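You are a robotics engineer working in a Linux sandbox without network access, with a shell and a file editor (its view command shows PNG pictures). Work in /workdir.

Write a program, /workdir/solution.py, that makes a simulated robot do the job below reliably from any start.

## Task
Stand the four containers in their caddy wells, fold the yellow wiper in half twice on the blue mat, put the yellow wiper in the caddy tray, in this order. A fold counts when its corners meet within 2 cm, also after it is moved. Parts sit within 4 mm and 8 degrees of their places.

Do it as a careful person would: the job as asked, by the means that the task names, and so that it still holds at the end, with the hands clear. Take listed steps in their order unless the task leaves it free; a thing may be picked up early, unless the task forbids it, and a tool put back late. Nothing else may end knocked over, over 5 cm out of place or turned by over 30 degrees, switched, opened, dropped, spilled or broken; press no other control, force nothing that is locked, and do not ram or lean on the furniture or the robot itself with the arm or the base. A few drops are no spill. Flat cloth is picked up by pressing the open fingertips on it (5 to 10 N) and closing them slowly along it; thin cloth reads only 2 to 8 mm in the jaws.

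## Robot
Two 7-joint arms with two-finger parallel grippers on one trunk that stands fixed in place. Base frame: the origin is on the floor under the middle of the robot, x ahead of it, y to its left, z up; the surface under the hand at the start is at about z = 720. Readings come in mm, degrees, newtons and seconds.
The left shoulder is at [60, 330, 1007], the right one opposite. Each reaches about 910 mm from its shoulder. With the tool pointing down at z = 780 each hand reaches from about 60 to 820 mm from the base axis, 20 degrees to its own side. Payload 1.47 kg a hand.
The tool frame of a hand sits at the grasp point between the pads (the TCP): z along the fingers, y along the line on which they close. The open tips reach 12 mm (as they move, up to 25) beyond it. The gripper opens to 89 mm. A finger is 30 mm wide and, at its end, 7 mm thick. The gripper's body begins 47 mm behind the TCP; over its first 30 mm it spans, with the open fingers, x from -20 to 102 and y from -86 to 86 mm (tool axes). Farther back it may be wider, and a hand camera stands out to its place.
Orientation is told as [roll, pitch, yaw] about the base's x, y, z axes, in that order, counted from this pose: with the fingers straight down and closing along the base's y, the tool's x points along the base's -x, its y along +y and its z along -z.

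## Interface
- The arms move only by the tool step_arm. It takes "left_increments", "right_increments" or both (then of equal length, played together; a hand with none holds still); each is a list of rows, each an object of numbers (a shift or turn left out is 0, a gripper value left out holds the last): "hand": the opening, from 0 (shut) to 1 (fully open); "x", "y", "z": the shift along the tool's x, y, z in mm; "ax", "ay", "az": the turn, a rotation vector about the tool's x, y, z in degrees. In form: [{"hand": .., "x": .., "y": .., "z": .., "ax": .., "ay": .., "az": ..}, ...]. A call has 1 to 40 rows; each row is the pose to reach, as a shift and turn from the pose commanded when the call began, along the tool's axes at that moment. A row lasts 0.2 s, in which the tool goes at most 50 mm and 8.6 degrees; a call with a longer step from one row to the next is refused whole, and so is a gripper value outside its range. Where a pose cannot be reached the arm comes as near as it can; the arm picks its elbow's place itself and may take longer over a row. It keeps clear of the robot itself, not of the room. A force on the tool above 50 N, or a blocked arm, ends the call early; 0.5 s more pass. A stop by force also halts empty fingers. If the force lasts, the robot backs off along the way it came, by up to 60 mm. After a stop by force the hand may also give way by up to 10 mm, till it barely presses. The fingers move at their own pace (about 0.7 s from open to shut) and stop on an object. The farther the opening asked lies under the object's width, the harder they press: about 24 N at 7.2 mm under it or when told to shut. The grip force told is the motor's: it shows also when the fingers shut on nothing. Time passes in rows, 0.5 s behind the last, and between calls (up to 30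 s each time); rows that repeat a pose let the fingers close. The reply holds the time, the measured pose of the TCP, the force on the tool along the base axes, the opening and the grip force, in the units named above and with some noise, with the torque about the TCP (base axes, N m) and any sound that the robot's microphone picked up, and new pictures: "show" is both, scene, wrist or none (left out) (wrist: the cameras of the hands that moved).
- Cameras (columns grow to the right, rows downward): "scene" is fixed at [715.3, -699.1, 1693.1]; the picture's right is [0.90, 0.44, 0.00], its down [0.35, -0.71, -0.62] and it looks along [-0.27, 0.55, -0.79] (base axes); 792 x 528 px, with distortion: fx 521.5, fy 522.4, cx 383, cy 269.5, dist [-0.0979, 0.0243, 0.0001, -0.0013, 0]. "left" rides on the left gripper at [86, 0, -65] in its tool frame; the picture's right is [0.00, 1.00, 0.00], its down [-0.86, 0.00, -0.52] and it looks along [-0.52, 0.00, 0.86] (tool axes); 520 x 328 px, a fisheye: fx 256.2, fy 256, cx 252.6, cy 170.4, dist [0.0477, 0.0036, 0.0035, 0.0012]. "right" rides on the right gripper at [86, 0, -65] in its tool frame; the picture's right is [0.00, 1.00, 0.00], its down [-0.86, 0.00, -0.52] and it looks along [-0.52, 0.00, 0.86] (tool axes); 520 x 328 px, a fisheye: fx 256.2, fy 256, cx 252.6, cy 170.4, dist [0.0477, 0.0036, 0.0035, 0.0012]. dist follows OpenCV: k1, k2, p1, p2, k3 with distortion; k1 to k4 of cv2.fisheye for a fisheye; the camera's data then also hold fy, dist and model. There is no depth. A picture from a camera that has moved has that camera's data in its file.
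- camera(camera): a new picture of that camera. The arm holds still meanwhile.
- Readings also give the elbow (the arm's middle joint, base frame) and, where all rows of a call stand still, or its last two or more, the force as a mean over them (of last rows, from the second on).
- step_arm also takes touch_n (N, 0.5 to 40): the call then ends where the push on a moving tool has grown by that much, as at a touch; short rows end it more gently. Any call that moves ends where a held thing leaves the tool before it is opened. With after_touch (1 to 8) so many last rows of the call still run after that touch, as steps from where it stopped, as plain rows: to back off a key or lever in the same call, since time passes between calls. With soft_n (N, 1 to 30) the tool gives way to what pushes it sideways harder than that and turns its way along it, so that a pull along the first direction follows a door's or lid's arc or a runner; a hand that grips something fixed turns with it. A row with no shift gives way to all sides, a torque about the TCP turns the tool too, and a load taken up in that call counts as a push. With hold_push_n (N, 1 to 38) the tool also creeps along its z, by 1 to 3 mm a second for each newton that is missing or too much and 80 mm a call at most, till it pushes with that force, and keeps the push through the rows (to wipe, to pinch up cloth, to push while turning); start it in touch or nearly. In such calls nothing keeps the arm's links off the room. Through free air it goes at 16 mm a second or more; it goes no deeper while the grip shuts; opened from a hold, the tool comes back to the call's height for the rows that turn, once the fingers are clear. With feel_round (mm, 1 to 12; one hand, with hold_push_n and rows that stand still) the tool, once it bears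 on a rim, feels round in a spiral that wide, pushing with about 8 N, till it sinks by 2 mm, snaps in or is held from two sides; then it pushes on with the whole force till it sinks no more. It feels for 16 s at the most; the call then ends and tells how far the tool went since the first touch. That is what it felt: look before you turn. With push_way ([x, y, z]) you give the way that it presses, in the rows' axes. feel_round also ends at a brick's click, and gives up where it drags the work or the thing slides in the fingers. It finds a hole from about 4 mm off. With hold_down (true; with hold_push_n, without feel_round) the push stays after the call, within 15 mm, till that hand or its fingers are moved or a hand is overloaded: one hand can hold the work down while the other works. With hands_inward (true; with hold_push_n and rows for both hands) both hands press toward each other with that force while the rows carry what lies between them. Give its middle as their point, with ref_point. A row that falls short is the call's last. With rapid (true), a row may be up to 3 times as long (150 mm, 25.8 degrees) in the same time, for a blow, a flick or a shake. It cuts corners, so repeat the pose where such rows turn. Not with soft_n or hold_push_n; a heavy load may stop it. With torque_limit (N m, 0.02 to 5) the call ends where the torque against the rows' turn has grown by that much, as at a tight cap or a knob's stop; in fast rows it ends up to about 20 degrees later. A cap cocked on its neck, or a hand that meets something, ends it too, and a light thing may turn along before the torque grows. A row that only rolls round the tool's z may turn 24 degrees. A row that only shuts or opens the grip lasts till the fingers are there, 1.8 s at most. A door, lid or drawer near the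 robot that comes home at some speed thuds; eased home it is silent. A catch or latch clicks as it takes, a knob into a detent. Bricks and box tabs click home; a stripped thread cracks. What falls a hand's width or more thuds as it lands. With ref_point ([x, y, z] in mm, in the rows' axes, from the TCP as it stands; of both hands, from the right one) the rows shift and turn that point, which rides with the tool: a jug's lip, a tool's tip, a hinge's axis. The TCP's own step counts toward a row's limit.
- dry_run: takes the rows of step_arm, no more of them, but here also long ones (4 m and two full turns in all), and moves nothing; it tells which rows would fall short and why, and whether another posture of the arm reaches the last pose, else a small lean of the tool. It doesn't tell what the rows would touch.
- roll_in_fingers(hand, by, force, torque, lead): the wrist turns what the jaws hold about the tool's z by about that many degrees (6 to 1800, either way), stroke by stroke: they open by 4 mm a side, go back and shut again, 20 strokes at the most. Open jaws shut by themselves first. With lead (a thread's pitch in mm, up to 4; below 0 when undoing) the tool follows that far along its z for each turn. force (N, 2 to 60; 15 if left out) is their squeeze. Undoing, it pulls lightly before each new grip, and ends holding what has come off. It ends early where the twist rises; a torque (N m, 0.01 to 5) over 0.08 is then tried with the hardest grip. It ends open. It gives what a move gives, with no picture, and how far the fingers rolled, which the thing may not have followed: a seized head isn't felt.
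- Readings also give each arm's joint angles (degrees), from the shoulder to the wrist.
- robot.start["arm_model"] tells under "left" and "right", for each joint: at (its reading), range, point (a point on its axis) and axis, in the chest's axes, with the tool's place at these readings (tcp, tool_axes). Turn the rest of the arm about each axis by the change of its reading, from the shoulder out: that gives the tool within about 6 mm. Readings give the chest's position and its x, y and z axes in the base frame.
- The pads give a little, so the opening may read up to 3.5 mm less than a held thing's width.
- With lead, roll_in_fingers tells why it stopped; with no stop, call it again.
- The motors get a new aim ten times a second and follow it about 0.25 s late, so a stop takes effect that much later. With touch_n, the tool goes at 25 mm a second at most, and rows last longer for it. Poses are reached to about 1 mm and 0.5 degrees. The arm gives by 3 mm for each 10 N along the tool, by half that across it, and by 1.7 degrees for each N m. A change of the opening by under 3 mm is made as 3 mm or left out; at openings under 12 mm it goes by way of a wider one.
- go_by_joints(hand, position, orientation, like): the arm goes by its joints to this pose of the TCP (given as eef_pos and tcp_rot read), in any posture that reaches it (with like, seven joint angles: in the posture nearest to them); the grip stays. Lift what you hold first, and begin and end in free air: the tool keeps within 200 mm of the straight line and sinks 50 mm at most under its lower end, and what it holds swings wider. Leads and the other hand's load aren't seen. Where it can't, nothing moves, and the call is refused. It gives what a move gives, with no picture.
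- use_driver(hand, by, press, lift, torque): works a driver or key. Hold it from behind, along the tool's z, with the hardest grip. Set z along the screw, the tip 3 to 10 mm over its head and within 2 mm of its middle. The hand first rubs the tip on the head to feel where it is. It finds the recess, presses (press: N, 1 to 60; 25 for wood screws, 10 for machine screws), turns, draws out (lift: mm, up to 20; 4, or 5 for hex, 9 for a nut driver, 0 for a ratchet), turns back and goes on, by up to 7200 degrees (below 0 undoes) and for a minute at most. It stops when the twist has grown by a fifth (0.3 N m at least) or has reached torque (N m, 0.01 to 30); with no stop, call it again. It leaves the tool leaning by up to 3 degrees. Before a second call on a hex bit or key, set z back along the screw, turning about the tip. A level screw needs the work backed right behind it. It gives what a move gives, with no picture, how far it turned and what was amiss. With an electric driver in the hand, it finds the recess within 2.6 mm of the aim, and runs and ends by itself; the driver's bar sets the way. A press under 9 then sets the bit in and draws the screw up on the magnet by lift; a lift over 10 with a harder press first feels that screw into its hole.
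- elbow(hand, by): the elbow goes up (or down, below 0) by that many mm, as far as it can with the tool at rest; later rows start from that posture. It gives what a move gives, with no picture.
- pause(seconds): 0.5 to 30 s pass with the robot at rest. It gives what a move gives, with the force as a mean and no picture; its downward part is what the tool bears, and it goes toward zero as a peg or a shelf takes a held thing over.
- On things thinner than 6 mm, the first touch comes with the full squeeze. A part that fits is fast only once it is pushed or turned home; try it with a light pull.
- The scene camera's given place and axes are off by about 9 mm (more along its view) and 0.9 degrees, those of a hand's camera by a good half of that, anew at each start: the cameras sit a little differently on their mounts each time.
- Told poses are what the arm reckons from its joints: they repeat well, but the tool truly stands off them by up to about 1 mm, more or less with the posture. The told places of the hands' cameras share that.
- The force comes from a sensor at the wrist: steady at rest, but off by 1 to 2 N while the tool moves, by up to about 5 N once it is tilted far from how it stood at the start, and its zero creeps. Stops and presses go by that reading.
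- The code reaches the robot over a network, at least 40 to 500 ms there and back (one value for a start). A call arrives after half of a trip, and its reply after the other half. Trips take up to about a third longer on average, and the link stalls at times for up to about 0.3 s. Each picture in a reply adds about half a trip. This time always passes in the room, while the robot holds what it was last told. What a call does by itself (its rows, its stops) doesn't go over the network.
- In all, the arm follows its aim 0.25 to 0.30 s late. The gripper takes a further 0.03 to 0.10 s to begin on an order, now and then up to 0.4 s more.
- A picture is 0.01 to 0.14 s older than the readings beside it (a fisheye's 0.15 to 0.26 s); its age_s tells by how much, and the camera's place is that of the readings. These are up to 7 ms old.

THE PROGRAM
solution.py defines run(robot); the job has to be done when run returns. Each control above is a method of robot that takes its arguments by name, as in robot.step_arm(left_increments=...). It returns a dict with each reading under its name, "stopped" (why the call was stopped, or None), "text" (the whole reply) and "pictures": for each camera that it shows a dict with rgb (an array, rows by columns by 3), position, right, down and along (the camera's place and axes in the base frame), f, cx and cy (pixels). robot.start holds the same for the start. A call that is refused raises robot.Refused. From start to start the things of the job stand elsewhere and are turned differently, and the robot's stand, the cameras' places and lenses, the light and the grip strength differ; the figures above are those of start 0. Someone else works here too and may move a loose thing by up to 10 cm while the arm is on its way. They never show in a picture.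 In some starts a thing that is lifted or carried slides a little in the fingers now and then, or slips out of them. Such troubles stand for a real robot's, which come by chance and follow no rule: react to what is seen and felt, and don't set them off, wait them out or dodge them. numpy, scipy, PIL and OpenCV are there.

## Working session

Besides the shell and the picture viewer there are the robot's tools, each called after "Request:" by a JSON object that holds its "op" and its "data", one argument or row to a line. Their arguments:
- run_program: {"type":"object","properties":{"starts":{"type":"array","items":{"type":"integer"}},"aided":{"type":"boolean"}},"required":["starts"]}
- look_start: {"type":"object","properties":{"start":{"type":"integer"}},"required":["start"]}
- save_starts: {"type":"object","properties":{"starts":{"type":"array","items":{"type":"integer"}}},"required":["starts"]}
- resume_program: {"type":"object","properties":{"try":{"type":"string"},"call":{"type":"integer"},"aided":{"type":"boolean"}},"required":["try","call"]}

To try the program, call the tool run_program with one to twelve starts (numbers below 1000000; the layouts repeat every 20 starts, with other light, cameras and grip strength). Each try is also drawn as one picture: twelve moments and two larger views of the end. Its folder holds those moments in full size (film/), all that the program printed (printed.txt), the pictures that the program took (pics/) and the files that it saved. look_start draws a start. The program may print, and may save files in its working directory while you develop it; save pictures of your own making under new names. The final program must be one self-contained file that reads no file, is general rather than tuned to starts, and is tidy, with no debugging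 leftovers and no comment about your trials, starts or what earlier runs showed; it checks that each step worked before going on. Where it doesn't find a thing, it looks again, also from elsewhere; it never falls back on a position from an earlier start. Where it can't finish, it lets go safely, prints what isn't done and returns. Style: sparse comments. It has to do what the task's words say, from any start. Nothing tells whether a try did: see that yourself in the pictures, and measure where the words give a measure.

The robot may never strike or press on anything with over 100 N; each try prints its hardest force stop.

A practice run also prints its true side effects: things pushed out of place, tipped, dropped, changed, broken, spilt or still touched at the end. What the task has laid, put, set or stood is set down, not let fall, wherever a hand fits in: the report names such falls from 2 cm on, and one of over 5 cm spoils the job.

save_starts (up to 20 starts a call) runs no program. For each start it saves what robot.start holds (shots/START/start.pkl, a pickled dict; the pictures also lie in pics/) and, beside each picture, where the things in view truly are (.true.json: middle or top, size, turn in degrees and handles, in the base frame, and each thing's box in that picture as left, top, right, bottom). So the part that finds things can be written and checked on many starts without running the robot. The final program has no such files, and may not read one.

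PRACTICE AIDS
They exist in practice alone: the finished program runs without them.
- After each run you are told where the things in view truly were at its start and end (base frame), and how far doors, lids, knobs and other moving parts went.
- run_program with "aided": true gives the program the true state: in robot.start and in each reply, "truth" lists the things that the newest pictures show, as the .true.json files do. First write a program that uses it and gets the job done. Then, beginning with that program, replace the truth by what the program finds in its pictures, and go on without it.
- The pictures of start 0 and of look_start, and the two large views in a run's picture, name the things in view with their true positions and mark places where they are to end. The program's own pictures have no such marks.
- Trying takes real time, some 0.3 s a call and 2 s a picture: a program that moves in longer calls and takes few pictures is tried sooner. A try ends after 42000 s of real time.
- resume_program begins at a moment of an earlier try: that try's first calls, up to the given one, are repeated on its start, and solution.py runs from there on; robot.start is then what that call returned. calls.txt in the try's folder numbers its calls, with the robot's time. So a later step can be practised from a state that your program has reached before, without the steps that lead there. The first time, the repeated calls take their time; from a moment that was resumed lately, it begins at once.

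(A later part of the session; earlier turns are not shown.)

```bash
cd /workdir && cat src/p4_cloth.py
```

```text
# ---------------------------------------------------------------- the wiper

PINCH_OPENINGS, PINCH_BACK, PINCH_IN = (44.0, 53.0, 62.0), 27.0, 14.0
ONE_LAYER = 3.3
TOUCH_Z = 750.0
LAY_YAWS = (90, 270, 30, 180, 135, 225)

# Two hands on a line that runs from the right to the left one. `left` and `right` are their yaws counted from that
# line, so that 0 and 180 have the cameras face each other; `lean` tips the fingers across the line.
Pair = namedtuple("Pair", "x y line gap z left right lean", defaults=(0.0, 180.0, 0.0))


def pair_poses(pair):
    poses = {}
    for hand in HANDS:
        turn = getattr(pair, hand)
        spot = np.array(pair[:2]) + SIDE[hand] * pair.gap / 2 * heading(pair.line)
        poses[hand] = Pose(*spot, pair.z, pair.line + turn, 0.0, -pair.lean * np.cos(np.radians(turn)))
    return poses


def shifted(pair, ahead, **changes):
    """The pair, moved across its line."""
    x, y = np.array(pair[:2]) + ahead * heading(pair.line - 90)
    return pair._replace(x=x, y=y, **changes)


class Wiper:
    """Looks at the wiper and handles it with one hand or both."""

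    def __init__(self, bench):
        self.bench, self.arms = bench, bench.arms
        self.spot = bench.heap.mean(0) if len(bench.heap) else np.array([bench.middle, 0.0])
        self.near_edge = bench.middle - MAT_DEPTH / 2
        self.lane = max(0.0, bench.caddy[1] + 340)
        bench.heap = np.zeros((0, 2))

    def look(self, tag="", hands=HANDS, height=400):
        """The wiper's outline, from over its middle."""
        for attempt in range(4):
            options = [(h, view_pose(self.spot, height + 15 * attempt, yaw)) for h in hands for yaw in (180, 150, 210)]
            hand, pose = max(options, key=lambda o: min(reach_margin(*o), 40) - 0.1 * abs(o[1].yaw - 180) - SIDE[o[0]])
            self.make_room([h for h in hands if h != hand], self.spot[1])
            outline = Outline(self.bench.look_from({hand: pose})[hand], self.spot, self.near_edge)
            shift, self.spot = norm(outline.middle - self.spot), outline.middle
            show(tag, outline, self)  #D
            if outline.whole and shift < 90:
                break
        return outline

    def make_room(self, hands, y):
        """Take these hands well to their own sides of y."""
        aside = {h: self.arms.pose(h)._replace(x=400, y=y + 350 * SIDE[h], z=980, pitch=0, roll=0) for h in hands
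                 if SIDE[h] * (self.arms.pose(h).y - y) < 330}
        self.arms.rise(aside, TRAVEL_Z)
        if aside:
            self.arms.move({h: p._replace(yaw=azimuth(h, p) + 180 + np.clip(wrist_turn(h, p), -110, 110))
                            for h, p in aside.items()}, speed=240)

    def held(self, hand):
        return 0.9 < self.arms.width(hand) < 30

    def can_pinch(self, hand, pose):
        bench = self.bench
        return (reachable(hand, pose) and reachable(hand, pose._replace(z=880.0)) and pose.x > self.near_edge + 10
                and bench.clearance([pose], PINCH_OPENINGS[0], bench.obstacles())[0] > 5)

    def pinch(self, poses, openings=PINCH_OPENINGS, push=7):
        """Press the open fingertips on the cloth and shut them along it, wider where that gathered nothing."""
        arms = self.arms
        arms.rise(poses, 880.0)
        arms.go({h: p._replace(z=880.0) for h, p in poses.items()}, opening=openings[0], speed=240)
        for opening in openings:
            arms.go({h: p._replace(z=775.0) for h, p in poses.items()}, opening=opening)
            arms.move({h: p._replace(z=TOUCH_Z + 2) for h, p in poses.items()}, speed=80)
            ramp = [opening] * 4 + list(np.arange(opening - 9, 13, -9)) + [0.0]
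            arms.send({h: [{"hand": float(w / JAW_SPAN)} for w in ramp] for h in poses}, hold_push_n=push)
            note("  pinch", opening, {h: (arms.width(h), float(arms.read(h, "gripper_force")), float(arms.pose(h).z)) for h in poses})  #D
            poses = {h: p for h, p in poses.items() if not self.held(h)}
            if not poses:
                return
        raise Trouble("the fingers gathered no cloth")

    def release(self, hands, opening=40.0):
        self.arms.grip(hands, opening)
        self.arms.rise(hands, 860.0)

    def let_go(self):
        """Draw whatever is still held down onto the mat and open the hands."""
        arms = self.arms
        holding = [h for h in HANDS if self.held(h)]
        free = [h for h in HANDS if h not in holding]
        if free:
            self.release(free)
        if holding:
            poses = {h: arms.pose(h) for h in holding}
            middle = np.mean([p[:3] for p in poses.values()], 0)
            shift = np.array([min(self.bench.middle, 540), self.lane + 120]) - middle[:2]
            shift = shift * min(1, (middle[2] - TOUCH_Z) / max(norm(shift), 1))
            self.make_room(free, middle[1] + shift[1] / 2)
            arms.move({h: Pose(*(p[:2] + shift), TOUCH_Z + 10, p.yaw) for h, p in poses.items()}, speed=110)
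            self.spot = middle[:2] + shift / 2
            self.release(holding, 49)

    def pair(self):
        left, right = (self.arms.pose(h) for h in HANDS)
        middle, across = (np.array(left[:3]) + right[:3]) / 2, np.array(left[:2]) - right[:2]
        line = wrap(bearing(across) - 90) + 90
        return Pair(*middle[:2], line, norm(across), middle[2], left.yaw - line, right.yaw - line)

    def sweep(self, pairs, speed=110.0):
        """Move both hands through these places, holding the wiper."""
        tracks = {h: [] for h in HANDS}
        for a, b in zip(np.array(pairs), np.array(pairs[1:])):
            way = Pair(*(b - a))
            turn = max(abs(way.line + way.left), abs(way.line + way.right), abs(way.line)) + abs(way.lean)
            steps = int(np.ceil(max(norm([way.x, way.y, way.gap, way.z]) / (0.2 * speed), turn / 6, 1)))
            for share in np.linspace(0, 1, steps + 1)[1:]:
                for hand, pose in pair_poses(Pair(*(a + (b - a) * share))).items():
                    tracks[hand].append(within_reach(hand, pose))
        if any(self.arms.turn_to(h, t[0]) > 8 for h, t in tracks.items()):
            self.arms.move({h: t[0] for h, t in tracks.items()})
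        stopped = self.arms.play(tracks)
        if stopped or not all(self.held(h) for h in HANDS):
            raise Trouble(f"the wiper slipped out ({stopped})")
        if any(norm(self.arms.read(h, "eef_pos") - tracks[h][-1][:3]) > 10 for h in HANDS):
            raise Trouble("the hands fell short")


class Spreading:
    """Lays the wiper out flat: one hand finds a corner, the other a neighbouring one, and both draw it onto the mat."""

    def __init__(self, wiper):
        self.wiper, self.arms, self.bench = wiper, wiper.arms, wiper.bench
        self.lay_yaws = itertools.cycle(LAY_YAWS)
        self.last_held = None
        self.last_area, self.stuck = 0.0, 0

    def stretch(self, pair):
        """Draw the hands apart till the cloth between them is taut."""
        def pull():
            return (self.arms.read("right", "force") - self.arms.read("left", "force"))[:2] @ heading(pair.line) / 2
        slack = pull()
        while pull() - slack < 0.9 and pair.gap < 385:
            wider = pair._replace(gap=pair.gap + (12 if pair.gap < 240 or pair.gap > 290 else 6))
            self.wiper.sweep([pair, wider], 50)
            pair = wider
        note("  stretch", pair.gap, pull(), slack)  #D
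        return pair._replace(gap=pair.gap - 4)

    def hang_and_lay(self, way):
        """Let the wiper hang taut from both hands, then draw it onto the mat, this way along x."""
        wiper, arms = self.wiper, self.arms
        centre = min(self.bench.middle - 10, wiper.near_edge + 175)
        arms.move({h: arms.pose(h)._replace(z=800.0) for h in HANDS}, speed=100)
        start = wiper.pair()
        hang = Pair(np.clip(start.x, 330, 520), wiper.lane, 90, np.clip(start.gap - 4, 228, 250), 1055,
                    180 * (start.left > 90))
        wiper.sweep([start, start._replace(z=900.0, gap=hang.gap), hang], 140)
        hang = self.stretch(hang)
        peek("hang")  #D
        top = hang._replace(x=centre - way * 185, z=1030)
        low = hang._replace(x=centre + way * 105, z=775)
        wiper.sweep([hang, top, shifted(low, -way * 22), low, shifted(low, -way * 5, z=TOUCH_Z)])
        arms.send({h: [{"hand": 0.0}] * 4 for h in HANDS}, hold_push_n=3)
        rows, shares = {}, np.linspace(0, 1, 7)[1:]
        for hand in HANDS:
            here = arms.pose(hand)
            rows[hand] = arms.rows(hand, [here._replace(x=here.x + way * 26 * s) for s in shares])
            for row, share in zip(rows[hand], shares):
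                row["hand"] = float(max(0.15, 0.55 * share))
        arms.send(rows, hold_push_n=3)
        arms.rise(HANDS, 860.0)
        wiper.spot, self.last_held = np.array([centre, wiper.lane]), np.array(low[:2])

    @staticmethod
    def corner_pose(corner, toward):
        """The pinch at a corner that gathers a pleat along the edge which leads in this direction."""
        k = np.argmax(corner.legs @ toward)
        along = corner.legs[k]
        inward = heading(bearing(along) + (90, -90)[k])
        slant = corner.legs[1 - k] @ along / max(corner.legs[1 - k] @ inward, 0.4)
        spot = corner.tip + PINCH_BACK * inward + (PINCH_IN + PINCH_BACK * np.clip(slant, 0, 1)) * along
        return Pose(*spot, TOUCH_Z, bearing(along) + 180)

    def edge_pinches(self, outline):
        """The best pinches at both ends of one edge, with the way along x that their tips will point."""
        best = None
        for left, right in itertools.permutations(outline.corners()[:6], 2):
            span = left.tip - right.tip
            k = np.argmax(right.legs @ span)
            aligned = min(right.legs[k] @ unit(span), -left.legs[1 - k] @ unit(span))
            poses = {"left": self.corner_pose(left, -span), "right": self.corner_pose(right, span)}
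            score = min(left.quality, right.quality, 0.6) - max(abs(norm(span) - CLOTH) - 5, 0) / 100 - 5 * (1 - aligned)
            if score > 0.15 and norm(span) > 255 and abs(wrap(bearing(span) - 90)) < 100:
                score += 0.3 * unit(span)[1]
                if self.last_held is not None:
                    score += norm((left.tip + right.tip) / 2 - self.last_held) / 1500
                if all(self.wiper.can_pinch(h, p) for h, p in poses.items()) and (best is None or score > best[0]):
                    best = score, poses, (1, -1)[k]
        note("  edge", best and (round(best[0], 2), best[2]))  #D
        return best and best[1:]

    def take_corner(self, outline):
        """Pinch the cleanest corner with the left hand, rather not the one that it held last."""
        wiper = self.wiper
        options = [(c.quality, self.corner_pose(c, leg)) for c in outline.corners() for leg in c.legs]
        options = [(q + (0 if self.last_held is None else norm(p[:2] - self.last_held) / 600)
                    - abs(wrist_turn("left", p)) / 5000, p) for q, p in options if wiper.can_pinch("left", p)]
        if not options:
            raise Trouble("no corner of the wiper can be taken")
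        quality, pose = max(options, key=lambda o: o[0])
        note("  single", quality, np.array(pose))  #D
        wiper.make_room(["right"], min(pose.y, -100))
        wiper.pinch({"left": pose})
        self.arms.go({"left": pose._replace(z=900.0)}, speed=140)

    def draw_out(self, yaw):
        """Let the wiper hang from the left hand and draw it out to the left; gives the place of the held corner."""
        wiper = self.wiper
        x, y = min(self.bench.middle - 10, 535), max(-100, self.bench.caddy[1] + 160)
        top = Pose(min(x, 470), y + 10, 1115, yaw)
        wiper.make_room(["right"], y)
        for pose in (top, top._replace(y=y + 25, z=1085), Pose(x, y + 230, 925, yaw), Pose(x, y + 390, 790, yaw)):
            self.arms.go({"left": pose}, speed=150)
        if not wiper.held("left"):
            raise Trouble("the wiper slipped out")
        wiper.spot = np.array([x, y + 170])
        return np.array([x, y + 390])

    def neighbour(self, outline, held):
        """The pinch at a bare corner whose edge leads to the held one, with the way that its tip will point."""
        best = None
        for corner in outline.corners():
            span = held - corner.tip
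            k = np.argmax(corner.legs @ span)
            score = corner.quality - 2 * max(0.93 - corner.legs[k] @ unit(span), 0)
            pose = self.corner_pose(corner, span)
            if 170 < norm(span) < 285 and score > (best[0] if best else 0.4) and self.wiper.can_pinch("right", pose):
                best = score, pose, (1, -1)[k]
        note("  neighbour", best and (round(best[0], 2), np.array(best[1]), best[2]))  #D
        return best and best[1:]

    def by_one_corner(self, outline):
        wiper, arms = self.wiper, self.arms
        self.take_corner(outline)
        for _ in range(3 if arms.width("left") < ONE_LAYER else 1):
            held = self.draw_out(next(self.lay_yaws))
            found = self.neighbour(wiper.look("kite", ["right"]), held)
            if found:
                pose, way = found
                if norm(pose[:2] - held) < 225:
                    arms.move({"left": arms.pose("left")._replace(yaw=max(arms.pose("left").yaw, 230))})
                wiper.pinch({"right": pose})
                if arms.width("right") < ONE_LAYER:
                    return self.hang_and_lay(way)
                wiper.release(["right"])
        arms.move({"left": arms.pose("left")._replace(z=TOUCH_Z + 2)})
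        wiper.release(["left"], 49)
        self.last_held = held

    def toss(self, outline):
        """Lift the wiper by the middle of its top layer, so that its folds fall open, and draw it onto the mat."""
        wiper, arms = self.wiper, self.arms
        spots = plane_grid(outline.middle, 150, 15.0).reshape(-1, 2)
        spots = spots[outline.at(outline.depth, spots) > 22]
        spots = spots[np.argsort(norm(spots - outline.middle))]
        options = ((hand, Pose(*spot, TOUCH_Z, yaw)) for spot in spots for hand in HANDS for yaw in (180, 270, 90))
        hand, pose = next((o for o in options if wiper.can_pinch(*o)), (None, None))
        if hand is None:
            raise Trouble("the wiper cannot be taken where it lies")
        wiper.make_room([h for h in HANDS if h != hand], pose.y)
        wiper.pinch({hand: pose})
        x, way = min(self.bench.middle - 10, 520), SIDE[hand]
        arms.move({hand: within_reach(hand, pose._replace(z=1100.0))}, speed=140)
        wiper.make_room([h for h in HANDS if h != hand], wiper.lane)
        for y, z in ((-100, 1100), (-100, 1020), (150, TOUCH_Z + 10)):
            arms.go({hand: within_reach(hand, Pose(x, wiper.lane + 50 + way * y, z, pose.yaw))}, speed=150)
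        wiper.release([hand], 49)
        wiper.spot = np.array([x, wiper.lane + 50])

    def step(self, outline):
        """One round of spreading; where the last one left a hem as it was, the wiper is laid on its other face."""
        pinches = self.edge_pinches(outline)
        same = abs(outline.area - self.last_area) < 0.02 * CLOTH ** 2
        self.stuck, self.last_area = self.stuck + 1 if same else 0, outline.area
        note("  area", outline.area / CLOTH ** 2, "stuck", self.stuck, "t", self.arms.state["t"])  #D
        if self.stuck >= 3 or self.bench.in_tray(outline.points, -10).any():
            self.toss(outline)
        elif pinches and self.stuck < 2:
            self.wiper.pinch(pinches[0])
            self.hang_and_lay(-pinches[1] if self.stuck else pinches[1])
        else:
            self.by_one_corner(outline)


class Folding:
    """Folds the wiper in half by lifting it at both ends of the fold line and laying the halves down together."""

    def __init__(self, wiper):
        self.wiper, self.arms, self.bench = wiper, wiper.arms, wiper.bench

    @staticmethod
    def square(outline):
        """The corners of the wiper if it lies flat: far right, far left, near left and near right."""
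        tips = np.array([c.tip for c in outline.corners()[:4] if c.quality > 0.3])
        if len(tips) < 4:
            return None
        tips = tips[np.argsort(wrap(bearing((tips - tips.mean(0)).T) - 90))]
        sides = norm(tips - np.roll(tips, -1, 0))
        note("  square", tips.round().tolist(), sides, norm(tips[:2] - tips[2:]), outline.area / CLOTH ** 2)  #D
        return tips if np.all(np.abs(sides - CLOTH + 1) < 9) and outline.area > 0.95 * CLOTH ** 2 else None

    def fold(self, way, goal, path):
        """Lift the pinched fold line till both halves hang, and lay them down so that the fingertips end at the goal."""
        wiper = self.wiper
        take = wiper.pair()
        hang = take._replace(z=TOUCH_Z + 151)
        wiper.sweep([take, hang], 80)
        peek("fold hang")  #D
        pairs = [shifted(goal, way * (FINGERTIP * np.sin(np.radians(lean)) - back), lean=-way * lean,
                         z=MAT_Z + height + FINGERTIP * np.cos(np.radians(lean))) for back, height, lean in path]
        for a, b in zip([hang] + pairs, pairs):
            wiper.sweep([a, b], 80)
            peek("fold")  #D
        wiper.release(HANDS, 22)
        wiper.spot = np.array(shifted(goal, -way * CLOTH / 5)[:2])

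    def first(self, tips, path):
        left, right = (tips[1] + tips[2]) / 2, (tips[0] + tips[3]) / 2
        take = Pair(*(left + right) / 2, bearing(left - right), norm(left - right) - 2 * PINCH_IN, TOUCH_Z, 180, 180)
        centre = take._replace(x=max(470, self.wiper.near_edge + 145), y=125, line=115)
        self.wiper.pinch(pair_poses(take), (44.0,), 8)
        self.fold(-1, shifted(centre, -62), path)

    def strip(self, outline):
        """The middle, direction, length and width of the folded wiper."""
        middle, turn = outline.box()
        reach = np.array([np.median(outline.extent(middle, turn + a, np.linspace(-50, 50, 11))) for a in (0, 90, 180, 270)])
        middle = middle + turned((reach[:2] - reach[2:]) / 2, turn)
        note("  strip", middle, turn, reach[:2] + reach[2:])  #D
        return middle, turn, reach[:2] + reach[2:]

    def second(self, outline, path, opening=84.0, gap=122.0, ahead=0.0, push=8):
        wiper = self.wiper
        middle, turn, size = self.strip(outline)
        take = shifted(Pair(*middle, turn, gap, TOUCH_Z, 180, 360), ahead)
        wiper.arms.rise(HANDS, TRAVEL_Z)
        wiper.arms.move({h: p._replace(y=p.y + 110 * SIDE[h] * (h == "left"), z=TRAVEL_Z) for h, p in pair_poses(take).items()}, opening=opening)
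        wiper.pinch(pair_poses(take), (opening,), push)
        self.fold(1, take._replace(x=self.bench.caddy[0] + 15, y=wiper.lane - 20, line=25), path)

    def store(self, outline, depth=26.0, push=6, roll=5.0, height=36.0):
        """Scoop up the fold and draw the wiper low over the rim into the tray, so that its layers stay as they lie."""
        wiper, arms = self.wiper, self.arms
        start, heads, size = self.strip(outline)
        tray, turn = self.bench.caddy[:2], self.bench.caddy[2]
        openings = [44.0] * 4 + [38.0, 32.0, 26.0, 20.0, 14.0, 0.0]
        poses = [Pose(*(start + turned([0, depth - max(w, 8) / 2 - size[1] / 2], heads)), TOUCH_Z + 3, heads + 180, 0, -roll)
                 for w in openings]
        wiper.make_room(["left"], start[1])
        arms.rise(["right"], 880.0)
        for z, speed in ((880.0, 240), (775.0, 200), (poses[0].z, 80)):
            arms.go({"right": poses[0]._replace(z=z)}, opening=openings[0], speed=speed)
        arms.send({"right": [dict(row, hand=w / JAW_SPAN) for row, w in zip(arms.rows("right", poses), openings)]}, hold_push_n=push)
        peek("scoop %.1f" % arms.width("right")); self.bench.look("right")  #D
        z = MAT_Z + FINGERTIP + height
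        arms.go({"right": Pose(*(poses[-1][:2] + 10 * heading(heads - 90)), z, heads + 180, 0, -10)}, speed=50)
        for spot, z, lean in (((-10, 170), z, 20), ((-10, -55), z, 20), ((-10, -80), 758, 25)):
            arms.go({"right": Pose(*(tray + turned(spot, turn)), z, turn + 180, 0, -lean)}, speed=70)
            peek("store")  #D
            if not wiper.held("right"):
                raise Trouble("the wiper slipped out")
        wiper.release(["right"], 22)
        wiper.spot = tray
```

```bash
cd /workdir && cat dev/m6.py dev/dbg.py mk.sh dev/m3.py
```

```text
CASES = [dict(h=50, inset=18, o=34, z=748.6, kw={}), dict(h=50, inset=18, o=30, z=749.5, kw=dict(hold_push_n=2))]
def tipped(tips, yaw, pitch=0., roll=0.):
    return Pose(*(np.array(tips) - 24 * tool_axes(yaw, pitch, roll)[:, 2]), yaw, pitch, roll)
def run(robot):
    case = pick_case(CASES, 81)
    b = load_bench(robot, "/workdir/runs/022_start4/bench.pkl"); arms = b.arms
    w = Wiper(b); f = Folding(w); w.spot = np.array([475., 98.])
    try:
        mid, turn, size = np.array([475.6, 97.9]), 15.35, [298.5, 147.]
        line = turn + 90; v = heading(line)
        arms.rise(HANDS, 900); arms.go({"left": Pose(*(mid + 190 * v), 880, line + 180), "right": Pose(*(mid - 60 * v), 880, line)}, speed=240)
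        C = mid - (size[1] / 2 - 17) * v; M = mid + size[1] / 2 * v
        w.pinch({"right": Pose(*C, TOUCH_Z, line)}, (52.,), 8)
        for h in (25, case["h"]):
            R = M - np.sqrt(135 ** 2 - h ** 2) * v
            arms.go({"right": tipped(lift(R, MAT_Z + h), line, -15 * h / 100)}, speed=60)
        P = Pose(*(M - case["inset"] * v), 800, line + 180)
        arms.go({"left": P}, opening=case["o"]); arms.go({"left": P._replace(z=case["z"])}, speed=50, rest=2); b.look("left"); tell("tent")
        arms.send({"left": [{"hand": float(x / 89)} for x in [case["o"]] * 3 + list(np.arange(case["o"] - 6, 13, -6)) + [0]]}, **case["kw"])
        b.look("left"); tell("clamped %.1f" % arms.width("left"))
        R = np.array(P[:2]) - (147 - 17 - case["inset"]) * v
        for hl, hr in ((50, 60), (160, 160)):
            arms.go({"left": tipped(lift(P[:2], MAT_Z + hl), line + 180, -4), "right": tipped(lift(R, MAT_Z + hr), line, -4)}, speed=60)
        b.look("left"); tell("hang")
    except Exception as t:
        note("TROUBLE", repr(t)); dump(b.arms)


import pickle, time
np.set_printoptions(precision=1, suppress=True, linewidth=200)
_log = open("log.txt", "w")
_D = dict(n=0, truth={}, t0=time.time())
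def note(*a):
    print(*[("%.2f" % x if isinstance(x, (float, np.floating)) else x) for x in a], file=_log, flush=True)
def keep(hand, reply, mount):
    _D["n"] += 1
    for t in reply.get("truth") or []:
        _D["truth"][t["name"]] = t
    pickle.dump((reply["pictures"][hand], mount, reply.get("truth")), open("v%03d_%s.pkl" % (_D["n"], hand), "wb"))
def off(c, spot):
    t = _D["truth"].get(c.name)
    return "v%d" % _D["n"], (np.round(spot - t["centre"][:2], 1).tolist() if t else None)
def corners_true():
    t = _D["truth"].get("yellow wiper")
    return np.array(t["own_corners"]) if t else None
def tell(tag):
    C = corners_true()
    if C is not None:
        note("  T", tag, str(C.astype(int).tolist()).replace(" ", ""), "d", str(np.r_[norm(C - np.roll(C, -1, 0)), norm(C[:2] - C[2:])].round().astype(int).tolist()).replace(" ", ""), _D["truth"]["yellow wiper"]["lies_open"])
def peek(tag):
    if _D.get("aided"):
        r = _D["robot"].camera(camera="scene")
        for t in r.get("truth") or []:
            _D["truth"][t["name"]] = t
        tell(tag)
_look = Bench.look
def _look2(self, hand):
    _D["robot"], _D["aided"] = self.robot, "truth" in self.robot.start
    _D["view"] = _look(self, hand)
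    return _D["view"]
Bench.look = _look2
def show(tag, o, w):
    v = _D["view"]; c = o.middle; H = 225
    im = np.ascontiguousarray(v.sample(v.rgb, lift(plane_grid(c, H, 1.0), 722))[::-1, ::-1, ::-1]).astype(np.uint8)
    px = lambda p: (int(round(H - (p[1] - c[1]))), int(round(H - (p[0] - c[0]))))
    for k in o.corners():
        cv2.putText(im, "%d" % (k.quality * 100), px(k.tip - 16 * k.legs.sum(0) + [-5, 10]), 0, .5, (255, 255, 255), 1)
    C = corners_true()
    for i, p in enumerate(C if C is not None else []):
        cv2.circle(im, px(p), 2, (0, 0, 255), -1); cv2.putText(im, str(i), px(p + [3, -3, 0]), 0, .5, (0, 0, 255), 1)
    cv2.putText(im, "v%d %s (%d,%d)" % (_D["n"], tag, *c), (3, 16), 0, .55, (0, 255, 0), 2)
    cv2.imwrite("c%03d.png" % _D["n"], im)
    tell("v%d %s" % (_D["n"], tag))
def save_bench(b):
    pickle.dump((b.mounts, b.middle, b.caddy, b.heap), open("bench.pkl", "wb"))
def load_bench(robot, path):
    b = Bench(robot)
    b.arms.state = robot.pause(seconds=0.5)
    b.mounts, b.middle, b.caddy, b.heap = pickle.load(open(path, "rb"))
    b.seated = set(CONTAINERS)
    _D["robot"], _D["aided"] = robot, "truth" in robot.start
    return b
def pairs_true(tag):
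    C = corners_true()
    if C is not None:
        note("  P", tag, {"%d%d" % (i, j): (C[i] - C[j]).astype(int).tolist() for i in range(4) for j in range(i) if norm(C[i] - C[j]) < 70})
def dump(arms, tag=""):
    note("  DUMP", tag, arms.state["stopped"], [l for l in arms.state["text"].split("\n") if not l.startswith(("left_", "right_", "chest", "t:", "left joints", "right joints"))])
    for h in HANDS:
        note("    ", h, np.array(arms.pose(h)), arms.read(h, "joint angles"), arms.read(h, "elbow"), arms.width(h))
def pick_case(cases, first):
    import os
    case = cases[int(os.path.basename(os.getcwd())[:3]) - first]
    note("case", case)
    return case
def short(arms):
    for l in arms.state["text"].split("\n"):
        if "out of reach" in l or "left the tool" in l or "blocked" in l:
            note("  SHORT", l.replace("out of reach, approached as far as the arm can", "")[:150], [np.round(arms.pose(h)).astype(int).tolist() for h in HANDS], "t", arms.state["t"])
def closeups(w, f, o, tag, yaws=(270, 225, 180)):
    b, arms = w.bench, w.arms
    middle, turn, size = f.strip(o)
    stack = middle + turned(size / 2, turn)
    for yaw in yaws:
        pose = view_pose(stack + 100 * heading(turn + yaw + 180), 79, turn + yaw, -20)
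        hands = [h for h in ("right", "left") if reachable(h, pose) and reachable(h, pose._replace(z=900))]
        if hands and b.clearance([pose], 89, b.obstacles())[0] > 4:
            h = hands[0]
            w.make_room([k for k in HANDS if k != h], pose.y)
            arms.rise([h], 900)
            arms.move({h: pose._replace(z=900)}, opening=89); arms.move({h: pose}, rest=2)
            b.look(h); note("  close", tag, yaw, "v%d" % _D["n"])
            arms.rise([h], 900)
#!/bin/sh
cd /workdir; cat src/p*.py dev/dbg.py "$@" > solution.py; python3 -m py_compile solution.py
P1 = ((200, 145, 10), (175, 115, 20), (135, 103, 25), (0, 12, 25))
P = ((250, 135, 0), (220, 90, 10), (140, 80, 20), (0, 14, 25))
CASES = [dict(path=P), dict(path=P, opening=78.), dict(path=P, opening=88., gap=130)]
def run(robot):
    case = pick_case(CASES, 63)
    b = load_bench(robot, "/workdir/runs/022_start4/bench.pkl")
    w = Wiper(b); f = Folding(w); w.spot = np.array([440., 160.])
    try:
        if b.arms.state["t"] < 380:
            f.first(np.array([[587.0, -46.0], [583.0, 244.0], [291.0, 248.0], [293.0, -45.0]]), P1)
            robot.pause(seconds=0.5)
        f.second(w.look("once"), **case)
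        robot.pause(seconds=0.5)
        o = w.look("twice")
        f.store(o)
        o = w.look("tray", ["right"]); f.strip(o)
    except Exception as t:
        note("TROUBLE", repr(t)); dump(b.arms)
```

```bash
cd /workdir && cat src/p2_vision.py
```

```text
# ---------------------------------------------------------------- seeing

MAT_COLOUR = np.array([85.0, 125.0, 170.0], np.float32)
UP = np.array([0.0, 0.0, 1.0])

# bands and lid: (height, radius, colour) on the side and on top; well: its place from the tray's middle.
Container = namedtuple("Container", "name radius height grasp bands lid well rim_radius")
VIAL = Container("lens fluid vial", 11.5, 88, 81, ((16, 11.5, "warm"), (42, 11.5, "white"), (79, 11, "orange")),
                 (88, 11, "orange"), (139.5, 20.0), 13.7)
SWABS = Container("swab canister", 16.5, 106, 86, ((25, 15.7, "white"), (48, 15.7, "white"), (98, 16.5, "green")),
                  (106, 16.3, "green"), (139.5, -95.8), 18.0)
DUSTER = Container("duster can", 20.5, 125, 92,
                   ((20, 20.5, "red"), (52, 20.5, "white"), (93, 20.5, "red"), (116, 17.5, "dark")),
                   (125, 17.5, "grey"), (139.5, -35.9), 22.9)
RINSE = Container("rinse bottle", 25.5, 140, 96, ((18, 25.5, "white"), (85, 25.5, "white"), (110, 12.6, "blue")),
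                  (117, 12.6, "blue"), (139.5, 81.7), 28.1)
CONTAINERS = (VIAL, SWABS, DUSTER, RINSE)
WELL_TOP, TRAY_TOP, CADDY_FLOOR = 754.0, 741.3, 724.0
TRAY_HALF = np.array([101.4, 115.7])


def plane_grid(centre, half, step):
    """Points of a top view whose rows run along x and whose columns run along y."""
    hx, hy = np.broadcast_to(half, 2)
    xs, ys = np.arange(-hx, hx + 1e-6, step), np.arange(-hy, hy + 1e-6, step)
    return np.stack(np.meshgrid(xs, ys, indexing="ij"), -1) + centre


def turned(points, angle):
    return np.asarray(points) @ np.array([heading(angle), heading(angle + 90)])


def peak_offsets(profiles, offsets):
    """Place and height of each profile's peak, between the samples."""
    best = np.clip(profiles.argmax(1), 1, len(offsets) - 2)
    a, b, c = (profiles[np.arange(len(best)), best + k] for k in (-1, 0, 1))
    shift = np.clip((a - c) / np.minimum(2 * (a - 2 * b + c), -1e-9), -1, 1)
    return offsets[best] + shift * (offsets[1] - offsets[0]), b


def blueness(view):
    r, b = view.rgb[..., 0], view.rgb[..., 2]
    return cv2.GaussianBlur((b - r) / (b + r + 20), (0, 0), 1.0)


def mat_colour(view):
    blue = blueness(view) > 0.17
    return np.median(view.rgb[blue], axis=0) if blue.sum() > 2000 else MAT_COLOUR


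def colour_maps(view):
    """Which pixels have which colour, judged against the mat's own."""
    gain = MAT_COLOUR / mat_colour(view)
    gain = gain.mean() * (gain / gain.mean()) ** 0.7
    hsv = cv2.cvtColor(cv2.GaussianBlur(view.rgb * gain / 255, (0, 0), 0.7).astype(np.float32), cv2.COLOR_RGB2HSV)
    hue, sat, value = wrap(hsv[..., 0] - 150) + 150, hsv[..., 1], hsv[..., 2]
    mat_hue = cv2.cvtColor((mat_colour(view) * gain / 255).astype(np.float32)[None, None], cv2.COLOR_RGB2HSV)[0, 0, 0]
    maps = {"red": (hue < 11) & (sat > 0.35),
            "orange": (hue > 9) & (hue < np.where(view.rgb[..., 0] > 250, 44, 37)) & (sat > 0.26) & (value > 0.25),
            "warm": (hue < 37) & (sat > 0.15) | (value < 0.25),
            "green": (hue > 95) & (hue < 175) & (sat > 0.27) & (value > 0.15),
            "blue": (hue < 255) & ((hue > 205) & (sat > 0.63) | (hue > mat_hue + 8) & (sat > 0.25)),
            "white": (sat < 0.33) & (value > 0.36),
            "grey": (sat < 0.3) & (value < 0.8),
            "dark": (sat < 0.45) & (value < 0.42),
            "yellow": (hue > 39) & (hue < 75) & (sat > 0.42) & (value > 0.15)}
    return {name: cv2.GaussianBlur(m.astype(np.float32), (0, 0), 1.0) for name, m in maps.items()}


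def mat_edge_pixels(view, middle, turn, search):
    """Pixels on the mat's near and far edge, each with the sign of its side."""
    colour = mat_colour(view)
    chroma = cv2.GaussianBlur((view.rgb[..., 2] - view.rgb[..., 0]) / (colour[2] - colour[0]), (0, 0), 0.8)
    offsets = np.arange(-search, search + 0.1, 0.5)
    pixels, sides = [np.zeros((0, 2))], [np.zeros(0)]
    for side in (-1, 1):
        out = side * heading(turn)
        line = [middle, 0] + out * MAT_DEPTH / 2 + np.arange(-800, 800, 8)[:, None] * heading(turn + 90)
        line = line[view.sees(lift(line, MAT_Z), 14) & (norm(line - view.origin[:2]) < 1.7 * (view.origin[2] - MAT_Z))]
        if not len(line):
            continue
        across = lift(line[:, None] + offsets[:, None] * out, MAT_Z)
        where, _ = peak_offsets(-ndimage.gaussian_filter1d(view.sample(chroma, across), 3, order=1), offsets)
        edge = line + where[:, None] * out
        inner, outer = (view.sample(chroma, lift(edge + d * out, MAT_Z)) for d in (-7, 7))
        good = (inner > 0.55) & (np.abs(outer) < 0.4 * inner) & (np.abs(where) < search - 1)
        pixels.append(view.project(lift(edge[good], MAT_Z)))
        sides.append(np.full(good.sum(), side))
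    return np.concatenate(pixels), np.concatenate(sides)


def find_mat(views):
    """The x of the mat's middle, roughly."""
    grid = plane_grid([550, 0], (450, 600), 3.0)
    steps = 0
    for view in views:
        blue = view.sample(np.where(blueness(view) > 0.15, 2, 1).astype(np.float32), lift(grid, MAT_Z))
        steps = steps + ((blue[4:] - blue[:-4]) * (blue[4:] * blue[:-4] > 0.9)).sum(1)
    span = int(round(MAT_DEPTH / 3))
    score = ndimage.gaussian_filter1d(steps[:-span] - steps[span:], 2)
    return grid[score.argmax() + 2, 0, 0] + MAT_DEPTH / 2


def caddy_rims(caddy):
    """Points on the rims of the wells and the tray, with their normals; caddy is the tray's x, y and turn."""
    ring, along = heading(np.arange(0, 360, 12)).T, np.linspace(-0.85, 0.85, 20)
    points = [lift(c.well + ring * c.rim_radius, WELL_TOP) for c in CONTAINERS]
    normals = [ring] * len(CONTAINERS)
    for out in heading(np.arange(0, 360, 90)).T:
        points.append(lift((out + along[:, None] * out[::-1]) * TRAY_HALF, TRAY_TOP))
        normals.append(np.tile(out, (len(along), 1)))
    points = np.concatenate(points)
    return lift(turned(points[:, :2], caddy[2]) + caddy[:2], points[:, 2]), turned(np.concatenate(normals), caddy[2])


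def rim_pixels(view, caddy, search):
    """Which of the rim points show as a bright line nearby, and at which pixels."""
    points, normals = caddy_rims(caddy)
    offsets = np.arange(-search - 3, search + 3.1, 0.25)
    across = points[:, None] + offsets[:, None] * lift(normals, 0)[:, None]
    profiles = view.sample(np.log(view.rgb[..., 0] + 5), across)
    ridge = -ndimage.gaussian_filter1d(profiles, 5, order=2)
    where, strength = peak_offsets(ridge[:, 10:-10], offsets[10:-10])
    found = points + where[:, None] * lift(normals, 0)
    good = ((strength > 0.001) & (np.abs(where) < search) & view.sees(points, 8)
            & (np.abs(view.sample(blueness(view), found)) < 0.16) & (profiles.min(1) > 3.3))
    return good, view.project(found)


def rim_errors(view, caddy, good, pixels):
    points, normals = caddy_rims(caddy)
    return ((view.on_plane(pixels, points[:, 2]) - points[:, :2]) * normals).sum(1)[good]


def fit_caddy(views, caddy, searches=(4, 2.5)):
    """The caddy's pose near a guess, and the share of its rims that lie where that pose has them."""
    for search in searches:
        seen = [(v, *rim_pixels(v, caddy, search)) for v in views]
        start = np.array(caddy, float)

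        def errors(p):
            return np.concatenate([(p - start) / 10] + [rim_errors(v, p, good, uv) for v, good, uv in seen])

        caddy = least_squares(errors, start, loss="soft_l1", f_scale=0.5).x
    return caddy, np.sum(np.abs(errors(caddy)[3:]) < 1.2) / len(views) / len(seen[0][1])


def find_caddy(view, centre, half):
    """Search for the pattern of the rims around a point; gives the best pose and its share of rims."""
    grid, size = plane_grid(centre, np.add(half, 190), 2.0), 95
    grey = np.log(view.rgb[..., 0] + 5)
    ridges = []
    for z in (WELL_TOP, TRAY_TOP):
        top = view.sample(grey, lift(grid, z))
        ridge = np.clip(top - cv2.medianBlur(top, 5), 0, 0.1)
        ridges.append(cv2.GaussianBlur(ridge * (view.sample(blueness(view), lift(grid, z)) < 0.16), (0, 0), 1.0))
    guesses = []
    for turn in np.arange(-30, 31, 2.5):
        points, _ = caddy_rims(np.array([0, 0, turn]))
        score = 0
        for ridge, z in zip(ridges, (WELL_TOP, TRAY_TOP)):
            pattern = np.zeros((2 * size + 1,) * 2, np.float32)
            cells = np.clip(np.round(points[points[:, 2] == z, :2] / 2).astype(int) + size, 0, 2 * size)
            pattern[cells[:, 0], cells[:, 1]] = 1
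            score = score + cv2.matchTemplate(ridge, pattern, cv2.TM_CCORR)
        i, j = np.unravel_index(score.argmax(), score.shape)
        guesses.append((score.max(), *grid[i + size, j + size], turn))
    return max((fit_caddy([view], np.array(g[1:])) for g in sorted(guesses)[-3:]), key=lambda fit: fit[1])


def calibrate(views, middle, caddy):
    """Fit both camera mounts so that the mat's edges and the caddy's rims agree in all views."""
    guess = np.r_[np.zeros(12), middle, 0.0, caddy]
    spread = np.tile([4.0, 4.0, 5.0, 0.5, 0.5, 0.5], 2)
    mount = {"left": slice(0, 6), "right": slice(6, 12)}
    for search, rim_search in ((22, 0), (9, 0), (5, 4), (5, 2.5)):
        edges = [(v, h, *mat_edge_pixels(v, guess[12], guess[13], search)) for h in HANDS for v in views[h]]
        if rim_search == 4:
            guess[14:] = find_caddy(views["right"][0], guess[14:16], 20)[0]
        rims = [(v, *rim_pixels(v, guess[14:], rim_search)) for v in views["right"] if rim_search]

        def errors(p):
            parts = [p[:12] / spread, (p[14:] - caddy) / 50]
            for view, hand, pixels, sides in edges:
                view.remount(p[mount[hand]])
                points = view.on_plane(pixels, MAT_Z)
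                weight = 250 / norm(lift(points, MAT_Z) - view.origin)
                parts.append(((points - [p[12], 0]) @ heading(p[13]) - sides * MAT_DEPTH / 2) * weight)
            return np.concatenate(parts + [rim_errors(v, p[14:], good, uv) for v, good, uv in rims])

        guess = least_squares(errors, guess, loss="soft_l1", f_scale=0.7).x
        left_over = errors(guess)[15:]
    if len(left_over) < 300 or np.median(np.abs(left_over)) > 1.0:
        raise Trouble("the mat's edges and the caddy's rims are not clear")
    return {h: guess[mount[h]] for h in HANDS}, guess[12], guess[14:]


def facing(view, feet, axis):
    """For containers on these feet: unit vectors across the axis, toward the camera and sideways, and the distance."""
    toward = view.origin - feet
    toward = toward - (toward @ axis)[:, None] * axis
    distance = np.maximum(norm(toward), 1e-3)
    toward = toward / distance[:, None]
    return toward[:, None], np.cross(axis, toward)[:, None], distance[:, None]


def colour_score(view, maps, container, feet, axis=UP):
    """How well the colours at each place are those of the container, from 0 to 1."""
    toward, sideways, distance = facing(view, feet, axis)
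    around = np.radians([-45.0, 0.0, 45.0])[:, None]
    total = weight = 0
    for height, radius, colour in container.bands:
        points = (feet[:, None] + (height + 5 * around) * axis
                  + radius * (np.cos(around) * toward + np.sin(around) * sideways))
        open_to_view = np.clip((distance[:, 0] - radius) / (0.25 * norm(view.origin - points[:, 1])), 0.05, 1)
        share = open_to_view * (1 if colour in ("white", "warm", "dark") else 2)
        total, weight = total + share * view.sample(maps[colour], points).mean(1), weight + share
    if axis[2] > 0.5:
        height, radius, colour = container.lid
        around = np.radians([0.0, 90.0, 180.0, 270.0])[:, None]
        points = feet[:, None] + height * axis + 0.7 * radius * (np.cos(around) * toward + np.sin(around) * sideways)
        share = 0.5 if colour == "grey" else 1.2
        total, weight = total + share * view.sample(maps[colour], points).mean(1), weight + share
    return total / weight


def outline_score(view, container, feet, axis=UP):
    """How sharply the picture changes across the outline that the container would have at each place."""
    toward, sideways, distance = facing(view, feet, axis)
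    gap = 1.2 * norm(view.origin - feet.mean(0) - 60 * axis) / view.picture["f"]
    points, steps = [], []
    radius = container.bands[0][1]
    cosine = np.clip(radius / distance, 0, 1)[..., None]
    for side, height in itertools.product((-1, 1), np.linspace(8, 0.62 * container.height, 12)):
        out = cosine * toward + side * np.sqrt(1 - cosine ** 2) * sideways
        points.append(feet[:, None] + height * axis + radius * out)
        steps.append(out * gap)
    around = np.radians(np.arange(0, 360, 15))[:, None]
    out = np.cos(around) * toward + np.sin(around) * sideways
    points.append(feet[:, None] + container.lid[0] * axis + container.lid[1] * out)
    steps.append(out * gap)
    points, steps = np.concatenate(points, 1), np.concatenate(steps, 1)
    image = cv2.GaussianBlur(np.log(view.rgb + 15), (0, 0), 0.8)
    change = norm(view.sample(image, points + steps) - view.sample(image, points - steps))
    return np.sqrt(change * view.sees(points, 4)).mean(1)


def best_point(grid, score):
    i, j = np.unravel_index(score.argmax(), score.shape)
    return np.array([peak_offsets(score[None, :, j], grid[:, j, 0])[0][0],
                     peak_offsets(score[None, i, :], grid[i, :, 1])[0][0]])


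def find_upright(views, container, centre, half, z=MAT_Z):
    """Where the container stands, and how well its colours fit in the best view."""
    maps = [colour_maps(v) for v in views]
    grid = plane_grid(centre, half, 4.0)
    feet = lift(grid, z).reshape(-1, 3)
    score = sum(colour_score(v, m, container, feet) ** 3 for v, m in zip(views, maps))
    spot = best_point(grid, ndimage.gaussian_filter(score.reshape(grid.shape[:2]), 0.8))
    for half, step in ((8, 1.0), (1.5, 0.5)):
        grid = plane_grid(spot, half, step)
        feet = lift(grid, z).reshape(-1, 3)
        fits = [colour_score(v, m, container, feet) for v, m in zip(views, maps)]
        score = sum(outline_score(v, container, feet) * (fit.max() > 0.5) + 0.15 * fit for v, fit in zip(views, fits))
        spot = best_point(grid, score.reshape(grid.shape[:2]))
    return spot, max(colour_score(v, m, container, lift([spot], z))[0] for v, m in zip(views, maps))


def find_lying(views, container, centre, half, z=MAT_Z):
    """The middle and heading (foot to top) of a container that lies on its side, and how well its colours fit."""
    maps = [colour_maps(v) for v in views]

    def search(grid, angles, outline):
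        best = (-1.0,)
        for angle in angles:
            axis = lift(heading(angle), 0)
            feet = lift(grid, z + container.radius).reshape(-1, 3) - axis * container.height / 2
            fits = [colour_score(v, m, container, feet, axis) for v, m in zip(views, maps)]
            score = sum(fit ** 3 + (2 * outline_score(v, container, feet, axis) if outline else 0)
                        for v, fit in zip(views, fits))
            k = score.argmax()
            best = max(best, (score[k], *grid.reshape(-1, 2)[k], angle, max(fit[k] for fit in fits)))
        return np.array(best[1:3]), best[3], best[4]

    middle, angle, _ = search(plane_grid(centre, half, 8.0), np.arange(0, 360, 12), False)
    middle, angle, _ = search(plane_grid(middle, 12, 2.0), angle + np.arange(-15, 16, 3), True)
    return search(plane_grid(middle, 3, 1.0), angle + np.arange(-2, 2.1), True)


# ---------------------------------------------------------------- seeing the wiper

CLOTH = 296.0
Corner = namedtuple("Corner", "tip legs quality")


class Outline:
    """The wiper's outline on the mat, as points 1 mm apart that run counterclockwise."""

    def __init__(self, view, centre, near_edge, z=MAT_Z + 2):
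        grid = plane_grid(centre, (260, 420), 1.0)
        points = lift(grid, z)
        r, g, b = cv2.split(view.sample(view.rgb, points))
        warm = np.minimum(r, g)
        mask = ((warm - b) / (warm + b + 20) > 0.2) & (g > 0.68 * r) & (grid[..., 0] > near_edge - 25)
        mask = cv2.morphologyEx(mask.astype(np.uint8), cv2.MORPH_OPEN, np.ones((3, 3), np.uint8))
        contours = cv2.findContours(mask, cv2.RETR_EXTERNAL, cv2.CHAIN_APPROX_NONE)[0]
        contour = max(contours, key=cv2.contourArea, default=None)
        if contour is None or cv2.contourArea(contour) < 5000:
            raise Trouble("the wiper is not in view")
        self.origin, self.area = grid[0, 0], cv2.contourArea(contour)
        self.shade = cv2.GaussianBlur(np.log(warm + 10), (0, 0), 1.5)
        self.mask = cv2.drawContours(np.zeros_like(mask), [contour], 0, 1, -1)
        self.middle, self.depth = grid[self.mask > 0].mean(0), ndimage.distance_transform_edt(self.mask)
        line = ndimage.gaussian_filter1d(contour[:, 0, ::-1].astype(float), 1.5, axis=0, mode="wrap") + self.origin
        if cv2.contourArea(line.astype(np.float32), True) < 0:
            line = line[::-1]
        length = np.r_[0, np.cumsum(norm(np.diff(line, axis=0)))]
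        self.points = np.stack([np.interp(np.arange(length[-1]), length, c) for c in line.T], -1)
        self.whole = view.sees(lift(self.points, z), 3).all()

    def at(self, image, points):
        return ndimage.map_coordinates(image, np.moveaxis(points - self.origin, -1, 0), order=1)

    def corners(self):
        """Tips of the outline, rated by how much they look like a bare corner of the cloth."""
        points, count = self.points, len(self.points)
        ahead, behind = np.roll(points, -22, 0) - points, np.roll(points, 22, 0) - points
        opening = (bearing(behind.T) - bearing(ahead.T)) % 360
        found = []
        for i in np.flatnonzero((opening == ndimage.minimum_filter1d(opening, 31, mode="wrap")) & (opening < 135)):
            legs, anchors, bent = [], [], 0
            for way in (1, -1):
                leg = points[(i + way * np.arange(6, 36)) % count]
                _, spread, axes = np.linalg.svd(leg - leg.mean(0), full_matrices=False)
                legs.append(axes[0] * np.sign(axes[0] @ (leg[-1] - leg[0])))
                anchors.append(leg.mean(0))
                bent = max(bent, spread[1] / np.sqrt(len(leg)))
            legs = np.array(legs)
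            angle = (bearing(legs[1]) - bearing(legs[0])) % 360
            if not 25 < angle < 150:
                continue
            tip = anchors[0] + legs[0] * np.linalg.solve((legs * [[1], [-1]]).T, anchors[1] - anchors[0])[0]
            blunt = norm(tip - points[i])
            patch = self.at(self.shade, tip + plane_grid([22, 22], 16, 2.0) @ legs)
            flaws = np.array([(angle - 90) / 22, bent / 1.2, max(blunt - 2.5, 0) / 4, patch.std() / 0.12])
            found.append(Corner(tip if blunt < 8 else points[i], legs, 1 / (1 + flaws @ flaws)))
        return sorted(found, key=lambda corner: -corner.quality)

    def box(self):
        """The middle and turn (within 45 degrees) of the rectangle that the outline's straight parts lie on."""
        points = self.points
        normals = bearing((np.roll(points, -8, 0) - np.roll(points, 8, 0)).T) - 90
        turn = np.degrees(np.angle(np.exp(4j * np.radians(normals)).sum())) / 4
        for width in (6.0, 3.0, 2.0):
            weights = np.exp(-(wrap(normals - turn, 90) / width) ** 2) + 1e-9
            turn += np.average(wrap(normals - turn, 90), weights=weights)
        local = turned(points - self.middle, -turn)
        middle = self.middle + turned((np.percentile(local, 8, 0) + np.percentile(local, 92, 0)) / 2, turn)
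        return middle, turn

    def extent(self, start, direction, offsets):
        """How far the wiper reaches in a direction, along lines at these offsets to its left."""
        steps = np.arange(0, 330, 0.5)
        lines = start + np.asarray(offsets)[:, None, None] * heading(direction + 90) + steps[:, None] * heading(direction)
        inside = self.at(self.mask.astype(np.float32), lines) > 0.5
        return np.where(inside.any(1), steps[-1] - steps[inside[:, ::-1].argmax(1)], 0)
```

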